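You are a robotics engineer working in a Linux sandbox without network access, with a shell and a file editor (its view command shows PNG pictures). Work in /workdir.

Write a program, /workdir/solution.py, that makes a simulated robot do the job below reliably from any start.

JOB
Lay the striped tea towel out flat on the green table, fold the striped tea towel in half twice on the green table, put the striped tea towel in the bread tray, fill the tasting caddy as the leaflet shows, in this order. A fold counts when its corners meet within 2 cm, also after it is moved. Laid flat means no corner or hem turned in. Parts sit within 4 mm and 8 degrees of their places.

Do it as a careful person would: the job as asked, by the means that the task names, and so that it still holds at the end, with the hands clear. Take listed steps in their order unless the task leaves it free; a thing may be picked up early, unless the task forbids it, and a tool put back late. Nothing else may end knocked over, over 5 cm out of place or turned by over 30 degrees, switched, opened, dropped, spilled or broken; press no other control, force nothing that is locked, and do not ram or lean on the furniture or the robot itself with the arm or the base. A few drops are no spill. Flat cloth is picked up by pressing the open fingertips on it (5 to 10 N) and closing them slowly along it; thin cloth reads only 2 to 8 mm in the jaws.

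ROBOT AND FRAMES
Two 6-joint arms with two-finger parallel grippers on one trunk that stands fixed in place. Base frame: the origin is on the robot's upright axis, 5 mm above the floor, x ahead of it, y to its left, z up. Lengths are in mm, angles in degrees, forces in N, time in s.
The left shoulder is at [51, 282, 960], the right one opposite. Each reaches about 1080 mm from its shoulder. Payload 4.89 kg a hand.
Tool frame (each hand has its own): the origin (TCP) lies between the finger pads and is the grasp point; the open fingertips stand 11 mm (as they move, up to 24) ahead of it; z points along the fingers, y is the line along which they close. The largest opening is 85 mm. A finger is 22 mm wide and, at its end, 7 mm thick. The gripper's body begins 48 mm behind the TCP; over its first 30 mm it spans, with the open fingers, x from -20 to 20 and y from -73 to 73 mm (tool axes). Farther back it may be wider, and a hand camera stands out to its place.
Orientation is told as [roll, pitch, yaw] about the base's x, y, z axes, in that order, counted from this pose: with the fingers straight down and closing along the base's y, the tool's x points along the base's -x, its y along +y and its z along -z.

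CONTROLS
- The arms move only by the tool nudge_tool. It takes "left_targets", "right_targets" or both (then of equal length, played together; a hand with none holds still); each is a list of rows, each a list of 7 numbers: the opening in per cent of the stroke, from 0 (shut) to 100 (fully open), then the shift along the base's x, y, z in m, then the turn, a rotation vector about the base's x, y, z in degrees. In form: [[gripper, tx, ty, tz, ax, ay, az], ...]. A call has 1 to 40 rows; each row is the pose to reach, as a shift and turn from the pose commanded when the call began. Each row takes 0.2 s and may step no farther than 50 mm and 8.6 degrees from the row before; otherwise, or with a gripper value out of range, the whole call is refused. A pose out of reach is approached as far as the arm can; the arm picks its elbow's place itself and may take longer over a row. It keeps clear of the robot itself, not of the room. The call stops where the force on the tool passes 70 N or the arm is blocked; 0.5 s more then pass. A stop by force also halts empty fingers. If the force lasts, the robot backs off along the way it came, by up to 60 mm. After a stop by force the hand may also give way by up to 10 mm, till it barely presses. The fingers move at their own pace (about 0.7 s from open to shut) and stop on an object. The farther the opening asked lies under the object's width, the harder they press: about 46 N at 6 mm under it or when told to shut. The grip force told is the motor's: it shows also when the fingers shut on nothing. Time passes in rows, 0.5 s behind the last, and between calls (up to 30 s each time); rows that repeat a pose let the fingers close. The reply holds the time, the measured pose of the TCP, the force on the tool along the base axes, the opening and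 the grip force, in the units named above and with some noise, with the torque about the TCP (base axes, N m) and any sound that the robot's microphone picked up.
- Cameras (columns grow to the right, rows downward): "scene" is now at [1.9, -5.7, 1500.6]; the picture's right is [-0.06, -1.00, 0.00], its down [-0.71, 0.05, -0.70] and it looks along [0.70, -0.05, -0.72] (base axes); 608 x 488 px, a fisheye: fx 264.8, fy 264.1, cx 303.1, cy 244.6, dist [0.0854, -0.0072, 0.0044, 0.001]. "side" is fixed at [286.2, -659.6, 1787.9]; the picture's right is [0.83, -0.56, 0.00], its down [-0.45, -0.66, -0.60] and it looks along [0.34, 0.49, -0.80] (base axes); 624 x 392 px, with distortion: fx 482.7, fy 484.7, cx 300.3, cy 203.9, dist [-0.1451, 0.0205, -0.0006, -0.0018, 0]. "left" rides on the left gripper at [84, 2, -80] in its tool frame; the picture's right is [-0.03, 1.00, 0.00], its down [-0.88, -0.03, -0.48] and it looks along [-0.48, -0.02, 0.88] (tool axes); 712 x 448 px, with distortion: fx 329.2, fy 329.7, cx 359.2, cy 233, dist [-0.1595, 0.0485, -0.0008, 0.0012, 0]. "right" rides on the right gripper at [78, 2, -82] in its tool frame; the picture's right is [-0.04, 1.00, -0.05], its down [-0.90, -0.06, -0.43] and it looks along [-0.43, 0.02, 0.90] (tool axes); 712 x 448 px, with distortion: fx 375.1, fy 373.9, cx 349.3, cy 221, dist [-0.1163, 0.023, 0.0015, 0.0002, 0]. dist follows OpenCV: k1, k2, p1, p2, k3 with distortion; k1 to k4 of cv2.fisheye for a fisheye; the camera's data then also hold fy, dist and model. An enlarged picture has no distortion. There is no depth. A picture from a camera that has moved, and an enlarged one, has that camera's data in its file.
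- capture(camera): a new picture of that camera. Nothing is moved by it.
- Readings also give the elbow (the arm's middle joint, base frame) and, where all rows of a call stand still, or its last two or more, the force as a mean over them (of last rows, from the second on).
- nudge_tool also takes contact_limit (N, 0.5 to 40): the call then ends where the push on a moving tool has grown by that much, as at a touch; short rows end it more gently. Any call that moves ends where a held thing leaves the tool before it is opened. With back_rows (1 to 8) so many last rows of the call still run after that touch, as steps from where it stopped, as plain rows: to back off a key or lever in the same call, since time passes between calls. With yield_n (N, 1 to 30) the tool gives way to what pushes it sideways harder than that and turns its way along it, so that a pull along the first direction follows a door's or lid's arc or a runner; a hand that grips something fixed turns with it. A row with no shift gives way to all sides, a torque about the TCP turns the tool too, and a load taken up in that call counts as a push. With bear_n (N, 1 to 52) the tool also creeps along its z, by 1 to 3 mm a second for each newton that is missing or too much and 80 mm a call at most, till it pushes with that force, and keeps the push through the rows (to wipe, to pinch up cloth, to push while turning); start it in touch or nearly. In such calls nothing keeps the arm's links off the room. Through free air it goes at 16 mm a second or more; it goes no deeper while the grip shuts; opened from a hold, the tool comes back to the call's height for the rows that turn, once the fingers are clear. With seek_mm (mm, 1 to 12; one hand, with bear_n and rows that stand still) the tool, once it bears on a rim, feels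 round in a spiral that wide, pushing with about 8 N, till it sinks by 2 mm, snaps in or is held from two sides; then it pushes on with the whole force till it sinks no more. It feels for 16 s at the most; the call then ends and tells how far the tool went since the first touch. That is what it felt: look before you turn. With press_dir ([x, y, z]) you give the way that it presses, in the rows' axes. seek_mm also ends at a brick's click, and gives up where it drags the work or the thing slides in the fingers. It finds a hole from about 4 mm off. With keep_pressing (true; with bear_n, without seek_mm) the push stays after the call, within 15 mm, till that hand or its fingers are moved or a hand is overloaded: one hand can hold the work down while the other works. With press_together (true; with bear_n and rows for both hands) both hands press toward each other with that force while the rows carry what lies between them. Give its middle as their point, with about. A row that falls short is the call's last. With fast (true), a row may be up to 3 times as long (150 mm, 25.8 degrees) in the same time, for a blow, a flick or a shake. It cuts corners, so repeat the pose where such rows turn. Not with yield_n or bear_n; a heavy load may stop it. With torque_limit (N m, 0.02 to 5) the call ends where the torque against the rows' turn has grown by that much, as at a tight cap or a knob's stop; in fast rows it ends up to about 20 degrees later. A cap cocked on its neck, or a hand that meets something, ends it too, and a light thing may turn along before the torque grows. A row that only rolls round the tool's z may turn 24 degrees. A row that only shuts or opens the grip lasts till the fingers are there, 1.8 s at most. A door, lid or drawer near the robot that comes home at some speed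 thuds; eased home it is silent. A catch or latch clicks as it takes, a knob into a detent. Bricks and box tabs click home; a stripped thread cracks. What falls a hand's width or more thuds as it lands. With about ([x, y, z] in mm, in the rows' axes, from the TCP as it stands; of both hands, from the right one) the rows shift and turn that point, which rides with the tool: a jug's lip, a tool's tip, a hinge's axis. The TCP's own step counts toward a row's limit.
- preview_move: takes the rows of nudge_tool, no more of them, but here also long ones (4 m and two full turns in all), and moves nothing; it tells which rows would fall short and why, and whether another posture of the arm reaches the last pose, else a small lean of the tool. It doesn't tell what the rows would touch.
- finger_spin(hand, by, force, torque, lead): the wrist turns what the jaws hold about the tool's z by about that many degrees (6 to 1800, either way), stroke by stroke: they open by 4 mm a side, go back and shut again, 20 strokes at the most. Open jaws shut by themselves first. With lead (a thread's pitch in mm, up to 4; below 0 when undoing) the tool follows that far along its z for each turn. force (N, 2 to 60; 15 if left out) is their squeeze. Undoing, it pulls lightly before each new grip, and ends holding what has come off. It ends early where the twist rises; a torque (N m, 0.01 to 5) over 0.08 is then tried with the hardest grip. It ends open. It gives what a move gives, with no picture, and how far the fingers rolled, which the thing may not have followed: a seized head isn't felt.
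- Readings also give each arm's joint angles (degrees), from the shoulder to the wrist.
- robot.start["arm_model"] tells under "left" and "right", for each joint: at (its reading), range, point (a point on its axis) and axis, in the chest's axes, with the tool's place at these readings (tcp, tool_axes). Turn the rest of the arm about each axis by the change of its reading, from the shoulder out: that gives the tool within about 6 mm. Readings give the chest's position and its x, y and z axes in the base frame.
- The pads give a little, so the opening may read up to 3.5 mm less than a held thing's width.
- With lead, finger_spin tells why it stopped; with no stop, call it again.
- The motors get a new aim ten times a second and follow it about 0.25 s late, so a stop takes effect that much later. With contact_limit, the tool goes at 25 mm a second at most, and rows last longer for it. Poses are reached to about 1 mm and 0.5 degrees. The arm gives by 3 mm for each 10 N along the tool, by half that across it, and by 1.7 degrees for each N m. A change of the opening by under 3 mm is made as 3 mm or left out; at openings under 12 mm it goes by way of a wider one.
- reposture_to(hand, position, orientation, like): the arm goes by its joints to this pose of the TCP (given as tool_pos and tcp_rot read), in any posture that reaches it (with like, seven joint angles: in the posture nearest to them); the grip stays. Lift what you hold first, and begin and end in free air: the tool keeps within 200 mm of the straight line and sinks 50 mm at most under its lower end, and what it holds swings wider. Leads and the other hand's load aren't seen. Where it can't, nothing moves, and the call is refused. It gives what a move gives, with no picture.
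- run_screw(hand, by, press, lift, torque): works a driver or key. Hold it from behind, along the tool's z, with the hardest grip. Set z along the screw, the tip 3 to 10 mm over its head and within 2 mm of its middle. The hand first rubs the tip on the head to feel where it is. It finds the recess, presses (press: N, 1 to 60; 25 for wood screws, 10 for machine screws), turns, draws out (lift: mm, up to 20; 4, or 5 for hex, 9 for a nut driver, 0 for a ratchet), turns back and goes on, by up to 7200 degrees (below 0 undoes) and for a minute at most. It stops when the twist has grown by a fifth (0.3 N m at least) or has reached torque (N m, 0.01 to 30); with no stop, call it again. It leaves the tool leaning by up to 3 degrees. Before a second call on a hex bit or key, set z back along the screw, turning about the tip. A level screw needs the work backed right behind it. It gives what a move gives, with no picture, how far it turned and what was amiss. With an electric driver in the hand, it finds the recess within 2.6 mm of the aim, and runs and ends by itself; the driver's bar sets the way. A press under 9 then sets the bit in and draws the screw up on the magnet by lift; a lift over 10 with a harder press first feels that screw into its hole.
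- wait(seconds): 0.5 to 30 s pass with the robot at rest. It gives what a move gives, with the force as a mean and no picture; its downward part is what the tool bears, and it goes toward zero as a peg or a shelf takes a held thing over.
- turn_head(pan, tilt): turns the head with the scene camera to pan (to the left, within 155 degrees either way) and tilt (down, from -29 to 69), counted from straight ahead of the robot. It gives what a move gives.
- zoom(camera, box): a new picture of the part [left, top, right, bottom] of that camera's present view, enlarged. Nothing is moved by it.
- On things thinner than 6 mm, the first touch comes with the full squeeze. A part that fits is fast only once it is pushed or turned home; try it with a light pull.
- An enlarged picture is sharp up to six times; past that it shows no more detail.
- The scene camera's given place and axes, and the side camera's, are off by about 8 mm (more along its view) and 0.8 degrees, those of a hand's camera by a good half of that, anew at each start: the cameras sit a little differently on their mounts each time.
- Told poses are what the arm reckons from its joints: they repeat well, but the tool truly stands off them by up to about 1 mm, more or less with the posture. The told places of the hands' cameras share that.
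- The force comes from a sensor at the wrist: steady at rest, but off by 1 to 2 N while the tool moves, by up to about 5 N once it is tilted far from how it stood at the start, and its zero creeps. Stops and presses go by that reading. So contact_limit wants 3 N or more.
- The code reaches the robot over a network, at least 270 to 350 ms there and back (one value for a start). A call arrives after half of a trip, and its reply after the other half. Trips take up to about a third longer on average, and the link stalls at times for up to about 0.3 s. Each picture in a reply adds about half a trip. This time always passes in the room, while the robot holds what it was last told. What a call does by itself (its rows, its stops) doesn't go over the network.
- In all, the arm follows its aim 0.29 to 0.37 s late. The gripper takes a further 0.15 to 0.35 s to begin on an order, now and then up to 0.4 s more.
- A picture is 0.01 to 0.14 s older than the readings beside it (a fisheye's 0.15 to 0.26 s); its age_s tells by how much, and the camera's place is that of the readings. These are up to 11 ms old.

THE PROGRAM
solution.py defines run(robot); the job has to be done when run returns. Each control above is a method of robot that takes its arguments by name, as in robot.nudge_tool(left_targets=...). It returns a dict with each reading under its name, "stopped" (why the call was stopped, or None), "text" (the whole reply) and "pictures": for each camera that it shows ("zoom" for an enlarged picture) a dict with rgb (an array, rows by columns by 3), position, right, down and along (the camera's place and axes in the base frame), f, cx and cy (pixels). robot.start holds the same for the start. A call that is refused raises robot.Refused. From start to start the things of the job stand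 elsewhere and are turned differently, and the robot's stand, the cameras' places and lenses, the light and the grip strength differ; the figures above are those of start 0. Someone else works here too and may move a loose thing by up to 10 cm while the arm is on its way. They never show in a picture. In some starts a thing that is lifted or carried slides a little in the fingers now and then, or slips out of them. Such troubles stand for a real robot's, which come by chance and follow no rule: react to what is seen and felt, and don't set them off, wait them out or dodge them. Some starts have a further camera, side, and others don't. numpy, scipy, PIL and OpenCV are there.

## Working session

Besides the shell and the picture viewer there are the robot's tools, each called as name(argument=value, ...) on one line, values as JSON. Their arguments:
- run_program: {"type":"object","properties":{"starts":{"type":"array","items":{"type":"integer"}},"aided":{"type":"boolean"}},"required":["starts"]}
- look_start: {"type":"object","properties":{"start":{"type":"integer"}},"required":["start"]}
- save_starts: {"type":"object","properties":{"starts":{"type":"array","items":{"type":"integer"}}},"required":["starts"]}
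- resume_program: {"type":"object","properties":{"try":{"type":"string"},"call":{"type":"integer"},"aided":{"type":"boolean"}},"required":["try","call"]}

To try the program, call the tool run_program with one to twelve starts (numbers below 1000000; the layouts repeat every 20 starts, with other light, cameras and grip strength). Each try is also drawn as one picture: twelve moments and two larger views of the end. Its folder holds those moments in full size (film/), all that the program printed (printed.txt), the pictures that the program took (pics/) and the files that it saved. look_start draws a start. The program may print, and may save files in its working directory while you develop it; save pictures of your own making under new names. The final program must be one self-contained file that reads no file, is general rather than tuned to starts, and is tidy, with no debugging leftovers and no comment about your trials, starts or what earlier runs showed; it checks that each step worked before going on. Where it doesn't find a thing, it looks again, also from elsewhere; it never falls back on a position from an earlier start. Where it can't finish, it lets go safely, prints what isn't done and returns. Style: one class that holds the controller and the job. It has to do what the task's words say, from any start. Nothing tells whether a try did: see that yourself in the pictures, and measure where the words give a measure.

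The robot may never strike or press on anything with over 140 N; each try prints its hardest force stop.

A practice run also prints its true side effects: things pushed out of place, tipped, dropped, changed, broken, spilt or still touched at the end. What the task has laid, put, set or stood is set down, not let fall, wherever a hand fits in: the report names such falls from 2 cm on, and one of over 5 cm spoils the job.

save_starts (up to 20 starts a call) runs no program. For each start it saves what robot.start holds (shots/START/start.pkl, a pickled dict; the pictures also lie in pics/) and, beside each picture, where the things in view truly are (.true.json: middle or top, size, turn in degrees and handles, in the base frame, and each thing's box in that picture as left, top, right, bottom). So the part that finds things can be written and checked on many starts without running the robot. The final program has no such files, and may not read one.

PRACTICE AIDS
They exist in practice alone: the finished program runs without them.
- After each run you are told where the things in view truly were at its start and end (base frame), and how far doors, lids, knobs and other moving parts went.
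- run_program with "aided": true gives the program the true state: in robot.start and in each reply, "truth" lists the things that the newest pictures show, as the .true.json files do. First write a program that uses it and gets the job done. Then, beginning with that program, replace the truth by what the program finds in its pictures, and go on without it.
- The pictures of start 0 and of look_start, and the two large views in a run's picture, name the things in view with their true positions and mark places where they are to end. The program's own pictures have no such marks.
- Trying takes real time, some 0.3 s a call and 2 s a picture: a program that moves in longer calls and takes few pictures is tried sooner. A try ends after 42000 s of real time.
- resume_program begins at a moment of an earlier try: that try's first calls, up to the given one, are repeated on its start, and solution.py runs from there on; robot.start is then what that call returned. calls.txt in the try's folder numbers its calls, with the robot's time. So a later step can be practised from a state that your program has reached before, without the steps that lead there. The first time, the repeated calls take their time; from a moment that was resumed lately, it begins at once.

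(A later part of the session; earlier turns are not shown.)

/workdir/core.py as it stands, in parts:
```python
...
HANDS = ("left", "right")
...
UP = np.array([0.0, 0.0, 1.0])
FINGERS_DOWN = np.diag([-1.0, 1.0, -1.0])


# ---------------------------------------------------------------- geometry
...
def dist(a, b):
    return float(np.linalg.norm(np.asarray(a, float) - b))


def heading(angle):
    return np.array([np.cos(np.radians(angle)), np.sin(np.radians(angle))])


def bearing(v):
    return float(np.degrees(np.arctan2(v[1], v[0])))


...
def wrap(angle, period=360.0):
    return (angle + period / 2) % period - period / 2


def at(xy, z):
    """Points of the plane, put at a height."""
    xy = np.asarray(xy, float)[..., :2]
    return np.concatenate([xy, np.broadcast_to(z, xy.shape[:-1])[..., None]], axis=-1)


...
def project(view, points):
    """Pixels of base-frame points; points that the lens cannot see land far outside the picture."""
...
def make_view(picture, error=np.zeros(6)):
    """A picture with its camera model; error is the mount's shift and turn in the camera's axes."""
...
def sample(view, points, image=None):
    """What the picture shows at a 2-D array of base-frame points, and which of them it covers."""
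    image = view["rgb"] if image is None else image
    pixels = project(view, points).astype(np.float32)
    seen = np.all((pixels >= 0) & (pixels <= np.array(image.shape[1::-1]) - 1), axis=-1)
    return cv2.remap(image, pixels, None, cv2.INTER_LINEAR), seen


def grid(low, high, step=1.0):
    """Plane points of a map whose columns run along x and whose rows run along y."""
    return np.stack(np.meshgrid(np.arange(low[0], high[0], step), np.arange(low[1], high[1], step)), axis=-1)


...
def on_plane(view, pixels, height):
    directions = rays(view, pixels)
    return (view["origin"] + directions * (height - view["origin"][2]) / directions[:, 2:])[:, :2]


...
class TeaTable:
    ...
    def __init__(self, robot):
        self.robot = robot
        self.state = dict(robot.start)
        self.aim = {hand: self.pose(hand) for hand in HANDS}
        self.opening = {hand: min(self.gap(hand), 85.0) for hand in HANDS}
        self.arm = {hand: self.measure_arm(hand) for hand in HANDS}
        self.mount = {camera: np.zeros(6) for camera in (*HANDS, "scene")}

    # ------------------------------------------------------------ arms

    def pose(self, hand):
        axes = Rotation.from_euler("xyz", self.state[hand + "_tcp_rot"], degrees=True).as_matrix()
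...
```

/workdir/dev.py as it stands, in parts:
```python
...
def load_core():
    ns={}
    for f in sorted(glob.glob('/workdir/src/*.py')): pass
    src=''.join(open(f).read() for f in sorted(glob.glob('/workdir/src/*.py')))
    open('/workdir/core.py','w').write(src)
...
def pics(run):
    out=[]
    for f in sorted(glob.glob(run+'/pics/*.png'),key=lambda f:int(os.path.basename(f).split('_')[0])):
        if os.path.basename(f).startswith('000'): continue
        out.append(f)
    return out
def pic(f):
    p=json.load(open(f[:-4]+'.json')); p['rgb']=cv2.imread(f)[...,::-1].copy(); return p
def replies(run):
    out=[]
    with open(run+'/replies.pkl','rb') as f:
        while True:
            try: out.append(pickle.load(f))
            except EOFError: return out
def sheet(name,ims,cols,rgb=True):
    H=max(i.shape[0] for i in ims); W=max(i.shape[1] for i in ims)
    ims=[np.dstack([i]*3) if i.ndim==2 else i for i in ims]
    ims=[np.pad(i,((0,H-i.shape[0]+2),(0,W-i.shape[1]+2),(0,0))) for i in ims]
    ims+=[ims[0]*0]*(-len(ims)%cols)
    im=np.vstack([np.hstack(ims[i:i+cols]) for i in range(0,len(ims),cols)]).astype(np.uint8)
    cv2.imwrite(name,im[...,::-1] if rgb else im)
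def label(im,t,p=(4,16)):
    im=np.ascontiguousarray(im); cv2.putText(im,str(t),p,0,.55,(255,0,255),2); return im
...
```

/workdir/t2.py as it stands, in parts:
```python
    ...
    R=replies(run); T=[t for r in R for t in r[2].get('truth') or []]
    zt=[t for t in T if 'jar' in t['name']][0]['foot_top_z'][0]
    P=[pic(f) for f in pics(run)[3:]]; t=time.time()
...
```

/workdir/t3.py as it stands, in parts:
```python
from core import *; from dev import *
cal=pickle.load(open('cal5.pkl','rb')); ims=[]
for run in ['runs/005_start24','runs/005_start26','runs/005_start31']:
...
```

View /workdir/v/a.png

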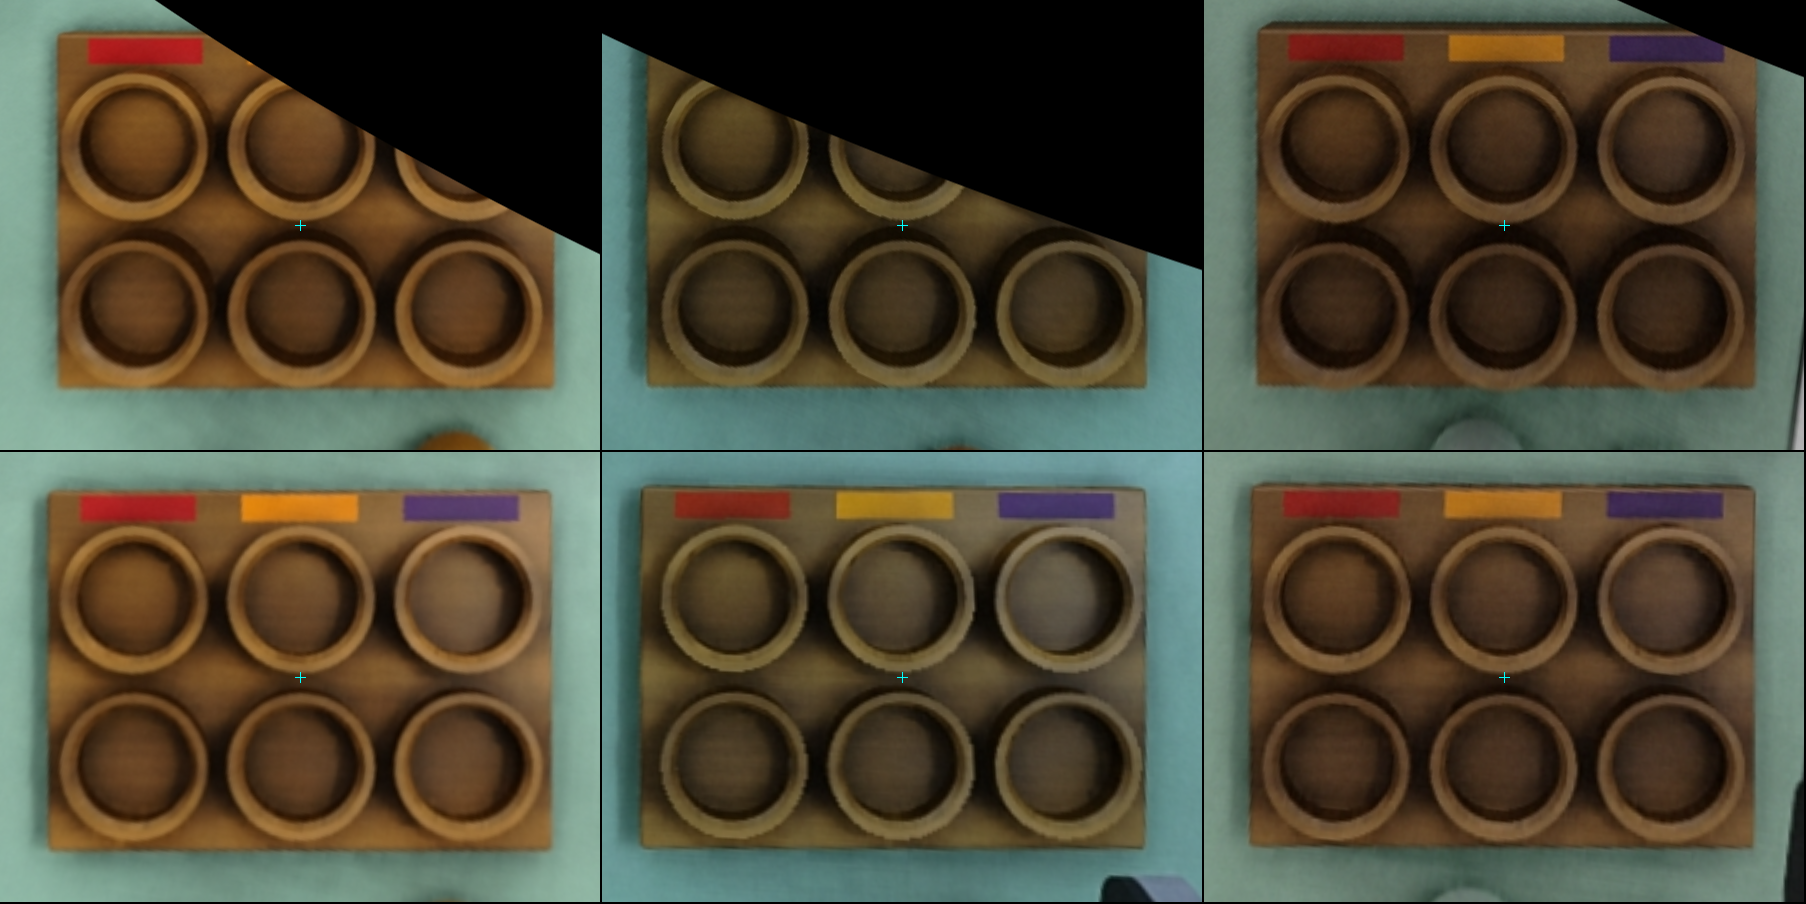

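```bash
cd /workdir && cat > src/c_things.py <<'E'


# ---------------------------------------------------------------- things on the table

JARS = ("red", "orange", "purple")
PART_RADIUS = 18.0
PART_HEIGHT = {"pot": 47.6, "red": 43.0, "orange": 43.0, "purple": 43.0}
SOCKET_PITCH, SOCKET_RADIUS, SOCKET_HEIGHT = 55.6, 24.5, 21.9
SOCKETS = SOCKET_PITCH * np.array([(column, row) for row in (0.5, -0.5) for column in (-1, 0, 1)])


def disc(radius):
    return cv2.getStructuringElement(cv2.MORPH_ELLIPSE, (2 * int(radius) + 1,) * 2)


def grow(mask, radius):
    return cv2.dilate(mask.astype(np.uint8), disc(radius)) > 0


def shrink(mask, radius):
    return cv2.erode(mask.astype(np.uint8), disc(radius)) > 0


def blobs(mask, least=1):
    """The connected parts of a mask, largest first."""
    labels, _ = ndimage.label(mask)
    sizes = np.bincount(labels.ravel())[1:]
    return [labels == k + 1 for k in np.argsort(-sizes) if sizes[k] >= least]


def outline(mask):
    contours, _ = cv2.findContours(mask.astype(np.uint8), cv2.RETR_EXTERNAL, cv2.CHAIN_APPROX_NONE)
    return max(contours, key=len)[:, 0].astype(np.float32)


def ring(count):
    return heading(np.arange(count) * 360.0 / count).T


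def placed(points, middle, angle):
    """Points of a thing's own frame in the base frame."""
    return np.asarray(points, float) @ np.array([heading(angle), heading(angle + 90)]) + middle


def shades(rgb):
    """Log lightness (of green), redness and blueness."""
    log = np.log(np.asarray(rgb, np.float32) + 8)
    return np.stack([log[..., 1], log[..., 0] - log[..., 1], log[..., 2] - log[..., 1]], axis=-1)


def table_shade(rgb):
    """The commonest greenish shade among some pixels."""
    shade = shades(rgb).reshape(-1, 3)
    shade = shade[shade[:, 1] <= np.percentile(shade[:, 1], 20) + 0.1]
    return np.median(shade, axis=0)


def is_table(tint):
    """Which pixels show the table top, lit or in shadow; a tint is a shade less the table's."""
    return (tint[..., 1] < 0.1 - 0.04 * np.minimum(tint[..., 0], 0)) & (tint[..., 2] < 0.15) & (tint[..., 0] > -1.0)


def colour_name(tint):
    light, red, blue = tint
    if blue > 0.45 and red > 0.25 and blue > 0.55 * red:
        return "purple"
    if red > 1.05 and blue > -0.75:
        return "red"
    if red > 0.3 and blue < -0.7 and light + red > 0.1:
        return "orange"
    return "pot" if 0.08 < red < 0.65 and -0.15 < blue < 0.4 else None


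def find_parts(view, floor, low, high, scale=1.0):
    """Jars and pots by their round tops, as (kind, place, clarity)."""
    height = floor + 45 * scale
    image, seen = sample(view, at(grid(low, high), height))
    log = cv2.GaussianBlur(np.log(image.astype(np.float32) + 20), (0, 0), 0.7)
    slope_y, slope_x = np.gradient(log, axis=(0, 1))
    radii = PART_RADIUS * scale * np.array([0.84, 0.92, 1.0, 1.08])
    votes = np.zeros((len(radii), *seen.shape), np.float32)
    for x, y in ring(24)[:12].astype(np.float32):
        radial, sideways = (abs(slope_x * a + slope_y * b).max(axis=-1) for a, b in ((x, y), (-y, x)))
        edge = cv2.dilate(np.clip((radial - 2 * sideways) / 0.03, 0, 1), disc(1))
        for vote, radius in zip(votes, radii):
            for sign in (1, -1):
                vote += np.roll(edge, (round(sign * radius * y), round(sign * radius * x)), (0, 1)) / 24
    votes = cv2.GaussianBlur(votes.max(axis=0), (0, 0), 0.8) * shrink(seen, 20)
    tint = shades(image) - view["table"]
    parts = []
    for row, column in np.argwhere((votes > 0.55) & (votes == cv2.dilate(votes, np.ones((25, 25))))):
        spots = np.array([column, row]) + np.arange(1, 20 * scale)[:, None, None] * ring(24)
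        patch = cv2.remap(tint, spots.astype(np.float32), None, cv2.INTER_LINEAR)
        middle = np.median(patch[:14], axis=(0, 1))
        kind = colour_name(middle)
        even = np.mean(abs(patch[:14, :, 1:] - middle[1:]).max(axis=-1) < (0.15 if kind == "pot" else 0.45))
        hollow = np.mean(patch[13:, :, 0].max(axis=0) > patch[10:14, :, 0].min(axis=0) + 0.12)
        if kind and even > 0.9 and (kind != "pot" or hollow > 0.7 and patch[13:, :, 0].max(axis=0).min() > -0.3):
            place = on_plane(view, project(view, at(low + np.array([column, row]), height)),
                             floor + PART_HEIGHT[kind] * scale)[0]
            parts.append((kind, place, float(votes[row, column])))
    return parts


def fit_circles(views, circles, start, steps):
    """Fit parameters so that circles follow edges; circles(p) gives middles, radius, height and the edge's sign."""
    images = [cv2.GaussianBlur(np.log(view["rgb"].astype(np.float32) + 20), (0, 0), 1.0) for view in views]
    spokes = ring(48)

    def weakness(p, width):
        middles, radius, height, sign = circles(p)
        total = 0.0
        for view, image in zip(views, images):
            (inner, seen), (outer, also) = (sample(view, at(middles[:, None] + (radius + d) * spokes, height), image)
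                                            for d in (-width, width))
            step = sign * (inner - outer).mean(axis=-1) if sign else abs(inner - outer).max(axis=-1)
            total -= np.mean(np.arcsinh(step / 0.15) * seen * also)
        return total / len(views)

    best = np.array(start, float)
    for width in (2.5, 1.2, 0.6):
        simplex = np.vstack([best, best + np.diag(steps) * width])
        best = optimize.minimize(weakness, best, (width,), "Nelder-Mead",
                                 options={"initial_simplex": simplex, "xatol": 0.02, "fatol": 1e-3}).x
    return best, -weakness(best, 1.2)
E
cat > src/n_survey.py <<'E'

    # ------------------------------------------------------------ the table

    def tinted(self, view):
        """Add the table's shade, as this picture renders it, to a view."""
        image, seen = sample(view, at(self.cells[::3, ::3], self.floor))
        seen &= self.top[::3, ::3] & (image.max(axis=-1) > 45)
        return {**view, "table": table_shade(image[seen] if seen.sum() > 20 else view["rgb"])}

    def find_table(self, view):
        """The green top as a mask over the map's cells, from a view of all of it."""
        image, seen = sample(view, at(self.cells, self.floor))
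        image = cv2.GaussianBlur(image, (0, 0), 1.5)
        shade = shades(image)
        green = -(shade[..., 1] + 0.7 * shade[..., 2])
        core = blobs(shrink(seen & (green > np.percentile(green[seen], 85)), 2))
        if not core:
            return False
        tint = shade - np.median(shade[core[0]], axis=0)
        like = seen & (np.hypot(tint[..., 1], tint[..., 2]) < 0.075) & (tint[..., 0] > -0.35)
        pieces = [piece for piece in blobs(shrink(like, 3), 500) if (piece & core[0]).any()]
        if not pieces:
            return False
        box = cv2.boxPoints(cv2.minAreaRect(outline(grow(pieces[0], 3))))
        self.top = cv2.fillConvexPoly(np.zeros(seen.shape, np.uint8), box.astype(np.int32), 1) > 0
        corners = self.cells[0, 0] + CELL * box
        right, left = sorted(sorted(corners, key=lambda p: p[0])[:2], key=lambda p: p[1])
        self.edge, self.ahead, self.breadth = (left + right) / 2, bearing(left - right) - 90, dist(left, right)
        return self.breadth > 500

    def spot(self, depth, left):
        """The point that lies so far behind the table's near edge and to the left of its middle."""
        return placed([depth, left], self.edge, self.ahead)

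    def on_table(self, points):
        """The inverse of spot."""
        return placed(np.asarray(points)[..., :2] - self.edge, 0.0, -self.ahead)
E
python3 - <<'E'
import re
p='/workdir/src/a_head.py'; s=open(p).read()
s=s.replace('FINGERS_DOWN = np.diag([-1.0, 1.0, -1.0])\n','FINGERS_DOWN = np.diag([-1.0, 1.0, -1.0])\nCELL = 2.5\n'); open(p,'w').write(s)
p='/workdir/src/m_motion.py'; s=open(p).read()
s=s.replace('''"scene")}
''','''"scene")}
        self.cells = grid((400, -800), (1350, 850), CELL)
        self.top = np.ones(self.cells.shape[:2], bool)
        self.floor = 750.0
'''); open(p,'w').write(s)
E
cat >> dev.py <<'E'
def offline(cls=None):
    import core,types
    st=pickle.load(open('/workdir/shots/0/start.pkl','rb'))
    return (cls or core.TeaTable)(types.SimpleNamespace(start=st))
E
python3 dev.py; cat > t4.py <<'E'
from core import *; from dev import *
np.set_printoptions(precision=1,suppress=True,linewidth=200)
cal=pickle.load(open('cal5.pkl','rb')); ims=[]
for run in sorted(cal):
    m,zt=cal[run]; R=replies(run); T=list({str(t.get('centre',t.get('top'))):t for r in R for t in r[2].get('truth') or []}.values())
    j=offline(); P=pics(run); ok=j.find_table(make_view(pic(P[1])))
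    tb=[t for t in T if 'table' in t['name']][0]; e=np.array(tb['top'][:2])-295*heading(tb['yaw']+90)
    print(run[-2:],ok,j.edge-e,round(j.ahead-tb['yaw']-90,1),round(j.breadth),end=' | ')
    j.floor=zt; t0=time.time()
    tp=[t for t in T if 'jar' in t['name'] or 'pot' in t['name']]; hits=[[] for t in tp]; fp=[]
    for i,f in enumerate(P[3:]):
        v=j.tinted(make_view(pic(f),m[HANDS[i%2]]))
        for k,p,c in find_parts(v,zt,np.array([540,j.edge[1]-500]),np.array([1120,j.edge[1]+100])):
            d=[dist(p,t['centre'][:2]) for t in tp]; a=int(np.argmin(d))
            if d[a]<8 and {'sp':'pot','st':'red','ma':'orange','bl':'purple'}[tp[a]['name'][:2]]==k: hits[a].append((d[a],c))
            else: fp.append((i,k,round(d[a]),round(c,2),j.on_table(p).round().tolist()))
    print([(t['name'][:2],len(h),round(max([x[0] for x in h]+[0]),1),round(max([x[1] for x in h]+[0]),2)) for t,h in zip(tp,hits)],'FP',[f for f in fp if f[4][1]>-450],round(time.time()-t0,1))
E
python3 t4.py
```

```text
21 True [-21.4 -17.9] -0.2 889 | [('st', 3, 2.7, 1.0), ('sp', 4, 4.1, 1.0), ('ma', 4, 3.7, 1.0), ('sp', 5, 2.2, 1.0), ('bl', 4, 3.4, 1.0), ('sp', 4, 3.8, 1.0)] FP [(2, 'purple', 184, 0.7, [535.0, -43.0]), (3, 'purple', 130, 0.92, [495.0, -255.0]), (5, 'purple', 120, 0.61, [483.0, -256.0]), (5, 'purple', 137, 0.62, [507.0, -255.0]), (5, 'red', 114, 0.57, [487.0, -167.0]), (5, 'red', 138, 0.6, [514.0, -157.0]), (7, 'purple', 129, 0.97, [495.0, -256.0])] 3.8
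24 True [-40.1  14.6] -0.7 876 | [('st', 3, 1.8, 1.0), ('sp', 6, 5.9, 1.0), ('ma', 5, 4.2, 1.0), ('sp', 3, 3.4, 1.0), ('bl', 6, 2.8, 1.0), ('sp', 4, 5.9, 1.0)] FP [(0, 'red', 286, 0.75, [566.0, -30.0]), (0, 'red', 269, 0.6, [547.0, -26.0]), (1, 'purple', 139, 0.76, [556.0, -312.0]), (1, 'red', 141, 0.94, [531.0, -219.0]), (2, 'purple', 29, 0.73, [407.0, -276.0]), (3, 'purple', 141, 0.99, [558.0, -312.0]), (3, 'orange', 133, 1.0, [545.0, -265.0]), (3, 'red', 142, 0.93, [531.0, -218.0]), (5, 'purple', 130, 0.63, [547.0, -313.0]), (5, 'purple', 152, 0.56, [570.0, -309.0]), (5, 'orange', 125, 0.66, [537.0, -268.0]), (5, 'red', 129, 0.63, [518.0, -223.0]), (5, 'red', 156, 0.6, [545.0, -212.0]), (7, 'purple', 141, 0.95, [558.0, -312.0])] 3.7
25 True [-51.8   6.8] 0.1 863 | [('st', 1, 3.6, 0.87), ('sp', 3, 2.1, 1.0), ('ma', 1, 4.1, 0.94), ('sp', 7, 2.7, 1.0), ('bl', 2, 1.7, 1.0), ('sp', 6, 4.6, 1.0)] FP [(0, 'orange', 2, 0.96, [412.0, -139.0]), (1, 'purple', 89, 0.92, [501.0, -402.0]), (1, 'orange', 91, 1.0, [501.0, -353.0]), (1, 'red', 102, 0.98, [502.0, -304.0]), (1, 'pot', 170, 0.8, [581.0, -173.0]), (1, 'purple', 122, 0.73, [536.0, -151.0]), (1, 'orange', 160, 0.72, [570.0, -102.0]), (2, 'purple', 22, 0.81, [172.0, -261.0]), (2, 'orange', 134, 0.64, [548.0, -155.0]), (2, 'red', 170, 0.58, [584.0, -142.0]), (3, 'purple', 88, 1.0, [501.0, -402.0]), (3, 'orange', 91, 1.0, [500.0, -353.0]), (3, 'red', 102, 0.99, [501.0, -303.0]), (3, 'pot', 150, 0.74, [564.0, -153.0]), (3, 'purple', 116, 0.55, [530.0, -140.0]), (5, 'purple', 81, 0.68, [493.0, -401.0]), (5, 'orange', 87, 0.67, [497.0, -354.0]), (5, 'orange', 101, 0.67, [511.0, -352.0]), (5, 'red', 95, 0.64, [494.0, -305.0]), (5, 'red', 111, 0.65, [511.0, -302.0]), (5, 'purple', 116, 0.61, [530.0, -151.0]), (5, 'purple', 147, 0.61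, [561.0, -131.0]), (7, 'purple', 88, 0.94, [501.0, -402.0]), (7, 'orange', 91, 1.0, [501.0, -354.0]), (7, 'red', 102, 1.0, [501.0, -304.0]), (8, 'orange', 3, 0.94, [412.0, -137.0]), (8, 'pot', 46, 0.64, [114.0, -126.0]), (9, 'purple', 89, 0.92, [501.0, -402.0]), (9, 'orange', 91, 1.0, [501.0, -353.0]), (9, 'red', 102, 0.99, [502.0, -304.0]), (9, 'purple', 125, 0.76, [540.0, -147.0])] 3.7
26 True [-25.   -5.8] 0.4 878 | [('st', 2, 1.8, 1.0), ('sp', 6, 2.9, 1.0), ('ma', 4, 7.0, 1.0), ('sp', 4, 2.2, 1.0), ('bl', 7, 4.4, 1.0), ('sp', 3, 1.8, 1.0)] FP [(0, 'purple', 164, 0.61, [513.0, -130.0]), (1, 'purple', 92, 0.9, [458.0, -331.0]), (1, 'orange', 82, 1.0, [462.0, -286.0]), (1, 'red', 96, 0.97, [466.0, -241.0]), (1, 'pot', 197, 0.75, [545.0, -124.0]), (1, 'purple', 171, 0.83, [509.0, -104.0]), (1, 'orange', 211, 0.85, [530.0, -61.0]), (2, 'pot', 70, 0.64, [110.0, -299.0]), (2, 'purple', 35, 0.74, [367.0, -250.0]), (3, 'orange', 83, 1.0, [462.0, -286.0]), (3, 'red', 97, 0.99, [466.0, -240.0]), (3, 'pot', 196, 0.76, [537.0, -105.0]), (3, 'purple', 173, 0.58, [505.0, -91.0]), (5, 'purple', 101, 0.66, [467.0, -333.0]), (5, 'purple', 86, 0.72, [452.0, -330.0]), (5, 'orange', 88, 0.75, [468.0, -286.0]), (5, 'red', 88, 0.66, [456.0, -241.0]), (5, 'red', 104, 0.67, [475.0, -240.0]), (5, 'purple', 196, 0.61, [529.0, -86.0]), (5, 'orange', 233, 0.58, [546.0, -44.0]), (7, 'purple', 93, 0.97, [460.0, -330.0]), (7, 'orange', 83, 1.0, [462.0, -286.0]), (9, 'purple', 92, 0.9, [459.0, -330.0])] 3.7
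27 True [-24.9  33.9] -0.3 899 | [('st', 1, 1.0, 1.0), ('sp', 4, 1.4, 1.0), ('ma', 8, 5.7, 1.0), ('sp', 8, 2.4, 1.0), ('bl', 4, 4.5, 1.0), ('sp', 7, 2.6, 1.0)] FP [(0, 'purple', 25, 0.75, [116.0, -376.0]), (0, 'orange', 135, 0.57, [490.0, -239.0]), (0, 'orange', 215, 0.77, [511.0, -54.0]), (0, 'red', 246, 0.66, [521.0, -21.0]), (1, 'purple', 128, 0.83, [498.0, -288.0]), (1, 'orange', 137, 0.94, [492.0, -246.0]), (1, 'red', 126, 0.8, [485.0, -204.0]), (2, 'purple', 29, 0.79, [124.0, -371.0]), (2, 'red', 235, 0.72, [511.0, -27.0]), (3, 'purple', 127, 0.86, [500.0, -290.0]), (3, 'orange', 136, 0.77, [493.0, -249.0]), (3, 'red', 125, 0.62, [485.0, -205.0]), (4, 'purple', 8, 0.56, [127.0, -392.0]), (4, 'purple', 24, 0.63, [123.0, -376.0]), (4, 'purple', 41, 0.76, [122.0, -358.0]), (4, 'red', 237, 0.57, [527.0, -38.0]), (5, 'purple', 132, 0.58, [506.0, -287.0]), (5, 'orange', 125, 0.58, [483.0, -253.0]), (5, 'orange', 145, 0.55, [500.0, -244.0]), (6, 'red', 244, 0.73, [519.0, -22.0])] 3.6
28 True [-33.7 -14.4] 0.3 869 | [('st', 5, 2.4, 1.0), ('sp', 7, 7.3, 1.0), ('ma', 5, 1.5, 1.0), ('sp', 6, 7.5, 1.0), ('bl', 2, 0.8, 1.0), ('sp', 5, 5.5, 1.0)] FP [(1, 'purple', 134, 0.65, [554.0, -130.0]), (3, 'purple', 138, 0.62, [552.0, -121.0]), (5, 'pot', 8, 1.0, [416.0, -305.0]), (5, 'purple', 131, 0.61, [550.0, -130.0])] 3.7
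29 True [-31.   -3.5] 0.0 875 | [('st', 4, 3.2, 1.0), ('sp', 2, 4.9, 1.0), ('ma', 3, 1.6, 1.0), ('sp', 6, 5.5, 1.0), ('bl', 5, 3.6, 0.99), ('sp', 5, 3.1, 1.0)] FP [(3, 'purple', 122, 0.77, [549.0, -281.0]), (3, 'red', 109, 0.66, [537.0, -193.0])] 3.7
31 True [-22.6 -28.5] 0.3 876 | [('st', 3, 1.9, 1.0), ('sp', 7, 2.7, 1.0), ('ma', 0, 0, 0), ('sp', 5, 2.0, 1.0), ('bl', 3, 1.8, 1.0), ('sp', 5, 2.7, 1.0)] FP [(1, 'purple', 114, 0.87, [458.0, -239.0]), (1, 'red', 176, 0.91, [453.0, -150.0]), (2, 'purple', 196, 0.66, [460.0, -24.0]), (2, 'pot', 271, 0.61, [538.0, -19.0]), (2, 'red', 257, 0.7, [503.0, 24.0]), (3, 'purple', 115, 0.89, [458.0, -239.0]), (3, 'red', 175, 0.71, [453.0, -150.0]), (4, 'red', 266, 0.56, [526.0, -2.0]), (5, 'purple', 105, 0.61, [447.0, -241.0]), (5, 'purple', 122, 0.61, [467.0, -238.0]), (5, 'red', 185, 0.61, [464.0, -146.0])] 3.7
34 True [-30.1  14. ] -0.8 890 | [('st', 6, 4.9, 1.0), ('sp', 5, 2.4, 1.0), ('ma', 5, 7.1, 1.0), ('sp', 5, 2.8, 1.0), ('bl', 4, 3.6, 1.0), ('sp', 4, 1.7, 1.0)] FP [(0, 'pot', 48, 0.73, [97.0, -155.0]), (1, 'purple', 90, 0.79, [465.0, -374.0]), (1, 'orange', 79, 0.96, [468.0, -330.0]), (1, 'red', 92, 0.88, [471.0, -284.0]), (1, 'pot', 225, 0.87, [550.0, -169.0]), (2, 'red', 256, 0.66, [536.0, -116.0]), (3, 'purple', 92, 0.97, [467.0, -374.0]), (3, 'orange', 80, 0.97, [469.0, -330.0]), (3, 'red', 93, 0.85, [472.0, -285.0]), (3, 'pot', 236, 0.7, [542.0, -148.0]), (3, 'red', 110, 0.56, [237.0, -107.0]), (4, 'orange', 221, 0.62, [522.0, -149.0]), (5, 'purple', 85, 0.65, [458.0, -375.0]), (5, 'purple', 98, 0.64, [475.0, -374.0]), (5, 'orange', 71, 0.7, [460.0, -330.0]), (5, 'orange', 91, 0.68, [479.0, -329.0]), (5, 'red', 84, 0.64, [462.0, -286.0]), (5, 'red', 103, 0.66, [482.0, -282.0]), (7, 'purple', 92, 0.94, [467.0, -374.0]), (7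, 'orange', 81, 1.0, [470.0, -330.0]), (7, 'red', 92, 0.99, [470.0, -284.0])] 3.8Traceback (most recent call last):
  File "/workdir/t4.py", line 8, in <module>
    print(run[-2:],ok,j.edge-e,round(j.ahead-tb['yaw']-90,1),round(j.breadth),end=' | ')
                      ^^^^^^
AttributeError: 'TeaTable' object has no attribute 'edge'
```

```bash
cd /workdir && cat > t5.py <<'E'
from core import *; from dev import *
np.set_printoptions(precision=2,suppress=True,linewidth=200)
cal=pickle.load(open('cal5.pkl','rb')); ims=[]; S={}
for run in sorted(cal):
    m,zt=cal[run]; R=replies(run); T=list({str(t.get('centre',t.get('top'))):t for r in R for t in r[2].get('truth') or []}.values())
    j=offline(); P=pics(run)
    tb=[t for t in T if 'table' in t['name']][0]; q=placed(j.cells-tb['top'][:2],0,-tb['yaw']); j.top=(abs(q)<[445,295]).all(-1); j.floor=zt
    for i,f in enumerate(P[3:]):
        v=j.tinted(make_view(pic(f),m[HANDS[i%2]]))
        for t in T:
            if ('jar' in t['name'] or 'pot' in t['name'] or 'caddy' in t['name'] or 'tray' in t['name']) and 'centre' in t:
                im,seen=sample(v,at(np.array(t['centre'][:2])+grid((-8,-8),(8,8),2),t['foot_top_z'][1]))
                px=project(v,t['centre'])
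                if seen.all() and px[1]<260: S.setdefault(t['name'],[]).append(np.median(shades(im)-v['table'],axis=(0,1)))
        if i==2:
            tint=shades(cv2.GaussianBlur(v['rgb'],(0,0),.7))-v['table']
            a=np.clip(128+tint[...,1]*400,0,255).astype(np.uint8); a=np.dstack([a]*3); a[is_table(tint),1]+=40
            ims+=[cv2.resize(v['rgb'][:330,100:612],None,fx=.62,fy=.62,interpolation=cv2.INTER_AREA),cv2.resize(a[:330,100:612],None,fx=.62,fy=.62,interpolation=cv2.INTER_AREA)]
for k,v in S.items():
    v=np.array(v); h=np.degrees(np.arctan2(v[:,2]-.15,v[:,1]-.3)); print(k,len(v),v.min(0),np.median(v,0),v.max(0),'hue',np.percentile(h,[0,2,50,98,100]),'sat',np.percentile(np.hypot(v[:,2]-.15,v[:,1]-.3),[0,2,50,100]))
sheet('v/a.png',ims,6)
E
python3 t5.py
```

```text
strawberry jam jar 40 [-1.7   0.13 -0.38] [-1.31  1.47  0.06] [-0.18  1.98  0.8 ] hue [-152.32  -49.93   -7.15   21.91   22.16] sat [0.19 0.37 1.2  1.75]
marmalade jar 38 [-0.28  0.54 -2.74] [-0.11  0.65 -1.05] [ 0.04  0.88 -0.13] hue [-81.79 -81.71 -73.36 -47.18 -44.44] sat [0.37 0.39 1.3  2.92]
blueberry jam jar 42 [-1.41  0.31  0.34] [-0.88  0.57  0.63] [-0.36  0.8   0.93] hue [54.49 54.87 62.34 81.67 85.94] sat [0.2  0.2  0.53 0.93]
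spoon pot 83 [-1.8   0.07 -0.06] [-0.64  0.21  0.04] [-0.22  0.27  0.12] hue [-165.27 -162.44 -130.09 -105.41 -105.08] sat [0.07 0.07 0.14 0.31]
tasting caddy 51 [-1.61  0.47 -0.71] [-1.1   0.61 -0.35] [-0.67  0.75 -0.11] hue [-72.92 -72.61 -61.77 -35.55 -31.21] sat [0.39 0.41 0.62 0.9 ]
bread tray 34 [-0.51  0.46 -0.57] [-0.28  0.58 -0.48] [ 0.1   0.63 -0.28] hue [-76.78 -76.29 -64.73 -60.06 -59.8 ] sat [0.49 0.49 0.68 0.75]
```

View /workdir/v/a.png

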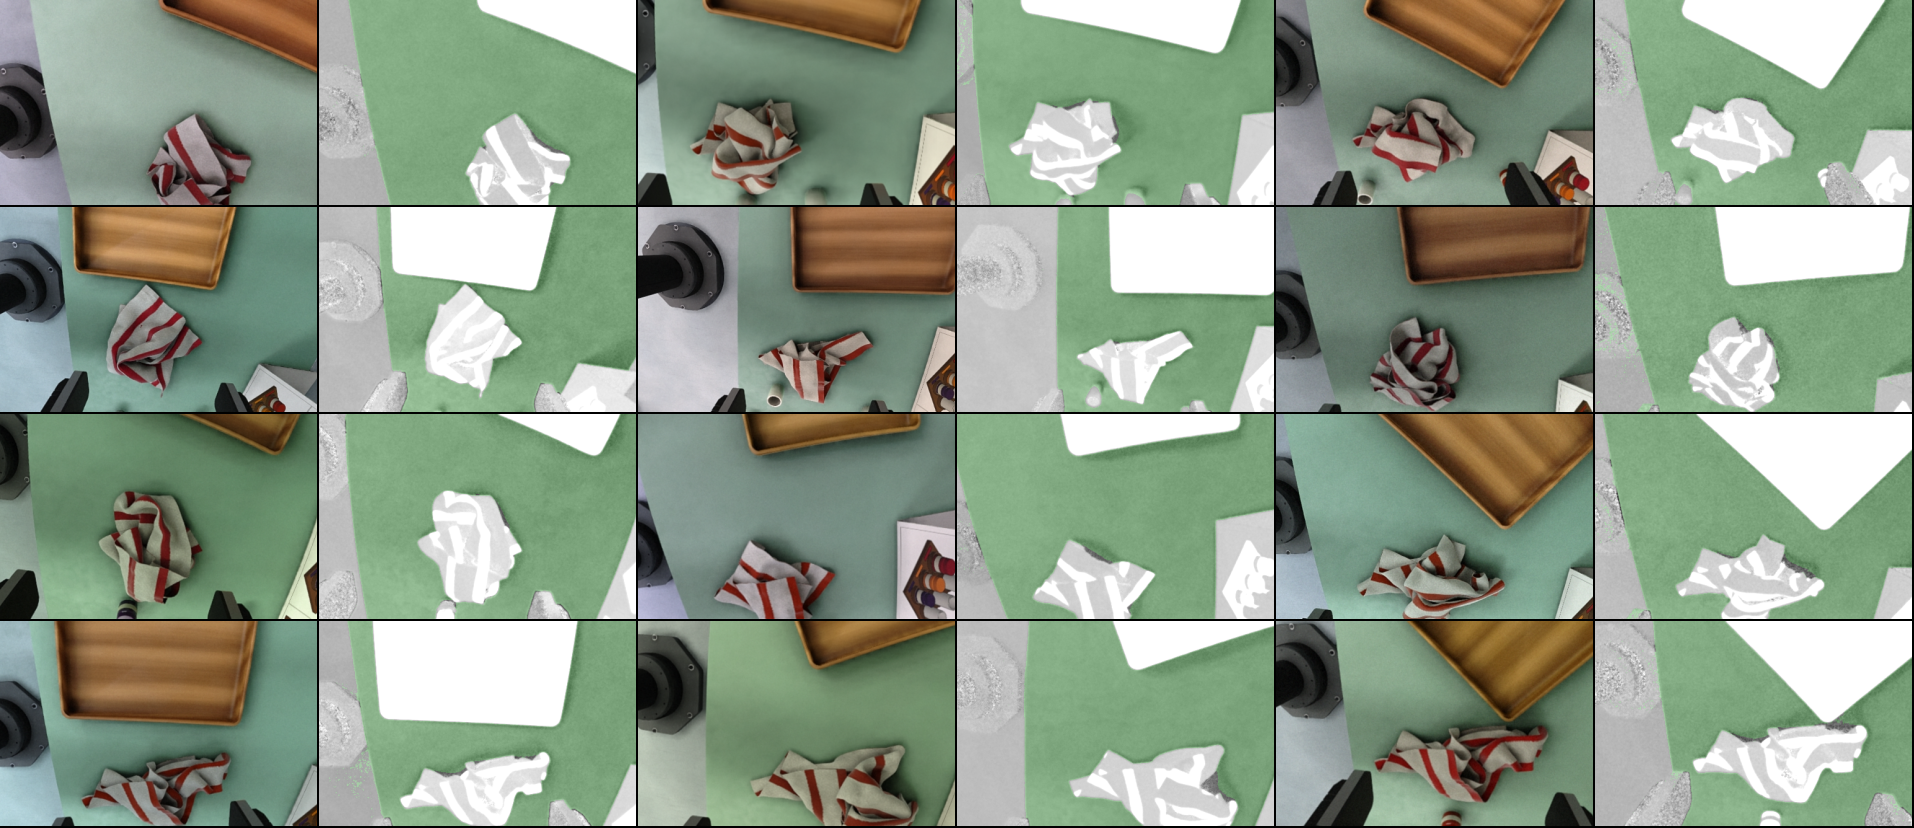

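```bash
cd /workdir && cat >> dev.py <<'E'
def sub(f,a,b,n=1):
    p=glob.glob(f'/workdir/src/{f}*.py')[0]; s=open(p).read(); assert s.count(a)>=1 and (n==0 or s.count(a)==n),(f,a,s.count(a)); open(p,'w').write(s.replace(a,b)); load_core()
def redef(f,code):
    """replace (or append) the functions given in code in src file f"""
    import re
    p=glob.glob(f'/workdir/src/{f}*.py')[0]; s=open(p).read()
    ind=re.search(r'^( *)def ',code,re.M).group(1)
    for part in re.split(rf'^(?={ind}def )',code,flags=re.M):
        if not part.strip(): continue
        name=re.match(r' *def (\w+)',part).group(1); part=part.rstrip('\n')+'\n'
        m=re.search(rf'^{ind}def {name}\(.*\n(?:\n*{ind}    .*\n)*',s,re.M)
        s=s[:m.start()]+part+s[m.end():] if m else s+('\n' if ind else '\n\n')+part
    open(p,'w').write(s); load_core()
def undef(f,*names):
    import re
    p=glob.glob(f'/workdir/src/{f}*.py')[0]; s=open(p).read()
    for name in names:
        m=re.search(rf'(?<=\n)\n+^( {{0,4}})def {name}\(.*\n(?:\n*\1    .*\n)*',s,re.M); s=s[:m.start()]+s[m.end():]
    open(p,'w').write(s); load_core()
E
python3 - <<'E'
from dev import *
redef('c_','''
def is_table(tint):
    """Which pixels show the table top, lit or in shadow; a tint is a shade less the table's."""
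    return (tint[..., 1] < 0.1) & (tint[..., 2] < 0.15) & (tint[..., 0] > -1.5)


def hue(tint):
    """Hue angle (red near 0, blue above, yellow below) and strength of colour."""
    red, blue = tint[..., 1] - 0.22, tint[..., 2] - 0.05
    return np.degrees(np.arctan2(blue, red)), np.hypot(red, blue)


def is_wood(tint):
    angle, strength = hue(tint)
    return (strength > 0.22) & (angle < -33) & (angle > -100)


def is_red(tint):
    angle, strength = hue(tint)
    return (strength > 0.4) & (abs(angle) < 33)


def colour_name(tint):
    angle, strength = hue(tint)
    if strength < 0.2:
        return "pot" if tint[1] > 0.08 else None
    if 36 < angle < 110:
        return "purple"
    if -30 < angle < 36 and strength > 0.5:
        return "red"
    return "orange" if -100 < angle <= -30 and tint[0] > -0.5 else None


def find_caddy(view, floor, low, high):
    """Middle, direction of the rows and scale of the caddy's grid of sockets, or None."""
    image, seen = sample(view, at(grid(low, high), floor + 12))
    wood = ndimage.binary_fill_holes(shrink(grow(is_wood(shades(image) - view["table"]) & seen, 4), 4))
    fits = []
    for piece in blobs(grow(shrink(wood, 30), 30), 10000):
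        middle, sides, angle = cv2.minAreaRect(outline(piece))
        if max(sides) < 225:
            start = [*(low + middle), angle + 90 * (sides[1] > sides[0]), max(sides) / 175]
            fits.append(fit_circles([view], lambda p: (placed(SOCKETS * p[3], p[:2], p[2]), SOCKET_RADIUS * p[3],
                                                       floor + SOCKET_HEIGHT * p[3], 1), start, [1.5, 1.5, 1, 0.01]))
    fit, clarity = max(fits, key=lambda f: f[1], default=(None, 0))
    return fit if clarity > 0.5 else None


def centre_part(views, kind, place, foot, scale):
    """The exact place of a part's top, and with several views also the height of its foot."""
    radius, sign = (POT_BORE, -1) if kind == "pot" else (PART_RADIUS, 0)
    free = len(views) > 1
    fit, clarity = fit_circles(views, lambda p: (p[None, :2], radius * scale,
                                                 (p[2] if free else foot) + PART_HEIGHT[kind] * scale, sign),
                               [*place, foot][:2 + free], [1.0] * (2 + free))
    return fit[:2], fit[2] if free else foot, clarity
''')
sub('c_','PART_RADIUS = 18.0\n','PART_RADIUS, POT_BORE = 18.0, 14.5\n')
sub('c_','if kind and even > 0.9 and','if kind and even > 0.85 and')
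sub('c_','votes > 0.55','votes > 0.7')
redef('n_','''
    def find_table(self, view):
        """The green top as a mask over the map's cells, and its near edge, from a view of all of it."""
        image, seen = sample(view, at(self.cells, self.floor))
        image = cv2.GaussianBlur(image, (0, 0), 1.5)
        shade = shades(image)
        seen = shrink(seen, 4) & (shade[..., 2] < np.median(shade[seen][:, 2]) + 0.05)
        tint = shade - table_shade(image[seen])
        pieces = blobs(shrink(seen & (np.hypot(tint[..., 1], tint[..., 2]) < 0.065) & (tint[..., 0] > -0.35), 3), 9000)
        if not pieces:
            return False
        box = cv2.boxPoints(cv2.minAreaRect(np.vstack([outline(grow(piece, 3)) for piece in pieces])))
        self.top = cv2.fillConvexPoly(np.zeros(seen.shape, np.uint8), box.astype(np.int32), 1) > 0
        corners = self.cells[0, 0] + CELL * box
        right, left = sorted(sorted(corners, key=lambda p: p[0])[:2], key=lambda p: p[1])
        self.edge, self.ahead, self.breadth = (left + right) / 2, bearing(left - right) - 90, dist(left, right)
        return self.breadth > 500
''')
redef('c_','''
def table_shade(rgb):
    """The shade of the table among some pixels: the least red one that is common."""
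    shade = shades(rgb).reshape(-1, 3)
    shade = shade[abs(shade[:, 1] - np.percentile(shade[:, 1], 15)) <= 0.07]
    return np.median(shade, axis=0)
''')
E
cat > t4.py <<'E'
from core import *; from dev import *
np.set_printoptions(precision=1,suppress=True,linewidth=200)
cal=pickle.load(open('cal5.pkl','rb')); ims=[]; RR={'pot':[],'jar':[]}
for run in sorted(cal):
    m,zt=cal[run]; R=replies(run); T=list({str(t.get('centre',t.get('top'))):t for r in R for t in r[2].get('truth') or []}.values())
    j=offline(); P=pics(run); ok=j.find_table(make_view(pic(P[1])))
    tb=[t for t in T if 'table' in t['name']][0]; e=np.array(tb['top'][:2])-295*heading(tb['yaw']+90)
    print(run[-2:],ok,j.edge-e,round(j.ahead-tb['yaw']-90,1),round(j.breadth),end=' | ')
    j.floor=zt; t0=time.time(); c=[t for t in T if 'caddy' in t['name']][0]; s=c['size'][0]/175
    tp=[t for t in T if 'jar' in t['name'] or 'pot' in t['name']]; hits=[[] for t in tp]; fp=[]
    for i,f in enumerate(P[3:]):
        v=j.tinted(make_view(pic(f),m[HANDS[i%2]])); lo,hi=np.array([540,j.edge[1]-500]),np.array([1120,j.edge[1]+100])
        if i in(1,7,9):
            q=find_caddy(v,zt,lo,hi); print(None if q is None else np.r_[placed(q[:2]-c['centre'][:2],0,-c['yaw']),wrap(q[2]-c['yaw'],180),q[3]*175-c['size'][0]],end='')
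        for k,p,cl in find_parts(v,zt,lo,hi,s):
            d=[dist(p,t['centre'][:2]) for t in tp]; a=int(np.argmin(d))
            if d[a]<8 and {'sp':'pot','st':'red','ma':'orange','bl':'purple'}[tp[a]['name'][:2]]==k: hits[a].append((v,p,k))
    print([len(h) for h in hits])
    for t,h in zip(tp,hits):
        if len(h)>2:
            k=h[0][2]; f,cl=fit_circles([x[0] for x in h],lambda p:(p[None,:2],p[3]*s,zt+p[2]*s,-1 if k=='pot' else 0),[*h[0][1],PART_HEIGHT[k],14.5 if k=='pot' else 18],[1,1,1,.3])
            e1=max(dist(centre_part([x[0]],k,x[1],zt,s)[0],t['centre'][:2]) for x in h)
            RR['pot' if k=='pot' else 'jar'].append([dist(f[:2],t['centre'][:2]),f[2],f[3],cl,e1])
for k,v in RR.items(): print(k,np.percentile(v,[0,50,90,100],axis=0))
E
python3 t4.py
```

```text
21 True [-20.5 -14.1] -0.4 885 | NoneNoneNone[5, 4, 4, 5, 4, 4]
24 True [-39.3  14.2] -0.7 876 | [ 0.6  1.8 -0.  -0.1][ 0.3  2.1 -0.1  0.4][ 0.1  2.2 -0.   0.5][4, 6, 5, 4, 6, 4]
25 True [-51.1   6.6] 0.2 863 | [-0.5  1.9 -0.   0.4]None[-0.7  2.  -0.   0.2][1, 3, 2, 8, 3, 6]
26 True [-24.7  -5.9] 0.5 879 | [-0.1  1.5  0.2  0.1][-0.1  1.4  0.1  0.3][-0.3  1.7  0.1  0. ][3, 6, 5, 4, 7, 3]
27 True [-25.1  34.6] -0.4 901 | [-1.2  0.9  0.2 -0.7]None[-0.8  1.5  0.3 -0.7][3, 4, 8, 9, 6, 7]
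28 True [-33.1 -14.4] 0.3 869 | [ 0.   2.6 -0.1 -0.1][ 0.1  2.3 -0.1 -0.1][ 0.1  2.7 -0.2 -0.2][6, 6, 4, 6, 4, 7]
29 True [-31.   -3.5] 0.0 875 | [1.9 3.  0.1 0.2][1.8 3.  0.  0.5][ 1.7  3.1 -0.   0.5][5, 2, 5, 6, 6, 5]
31 True [-22.4 -28.3] 0.3 877 | [-0.   1.9  0.3  0.2][-0.1  2.   0.2 -0. ][-0.3  2.1  0.2 -0. ][5, 7, 4, 6, 3, 5]
34 True [-29.3  14.2] -0.8 890 | [1.7 2.6 0.  0.2][1.4 2.5 0.  0.2][1.1 2.6 0.  0.2][6, 5, 6, 4, 4, 6]
35 True [-14.6   7.3] 0.4 894 | [ 0.1  0.7 -0.2 -1. ]None[-0.2  1.2 -0.3 -1.1][5, 3, 8, 7, 3, 4]
37 True [-30.4  11.1] -0.8 883 | [ 0.2  3.1  0.1 -0.3][ 0.2  3.5  0.  -0.3]None[5, 5, 3, 6, 3, 8]
38 True [-37.9   1. ] -0.5 891 | NoneNoneNone[8, 5, 5, 7, 4, 2]
pot [[ 0.1 46.8 13.9  1.5  0.4]
 [ 1.  48.2 14.3  1.8  1.4]
 [ 1.6 49.  14.5  2.1  2.4]
 [ 2.  49.5 14.6  2.4  5.3]]
jar [[  0.2  38.9   0.7   1.4   0.6]
 [  0.8  42.1  17.4   1.7   2.6]
 [  1.9  43.2  17.7   1.9   3.7]
 [ 87.3 390.9  17.8   2.3   5.7]]
```

```bash
cd /workdir && cat > t6.py <<'E'
from core import *; from dev import *
np.set_printoptions(precision=2,suppress=True,linewidth=200)
cal=pickle.load(open('cal5.pkl','rb')); ims=[]
for run,i in (('21',9),('38',9),('37',9)):
    run='runs/005_start'+run; m,zt=cal[run]
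    j=offline(); P=pics(run); ok=j.find_table(make_view(pic(P[1]))); j.floor=zt
    v=j.tinted(make_view(pic(P[3+i]),m['right'])); t=shades(v['rgb'])-v['table']; im=v['rgb'].copy(); w=is_wood(t); im[w&~shrink(w,1)]=(0,255,255); ims.append(cv2.resize(im,None,fx=.75,fy=.75,interpolation=cv2.INTER_AREA))
sheet('v/a.png',ims,3)
E
python3 t6.py
```

```text
(no output)
```

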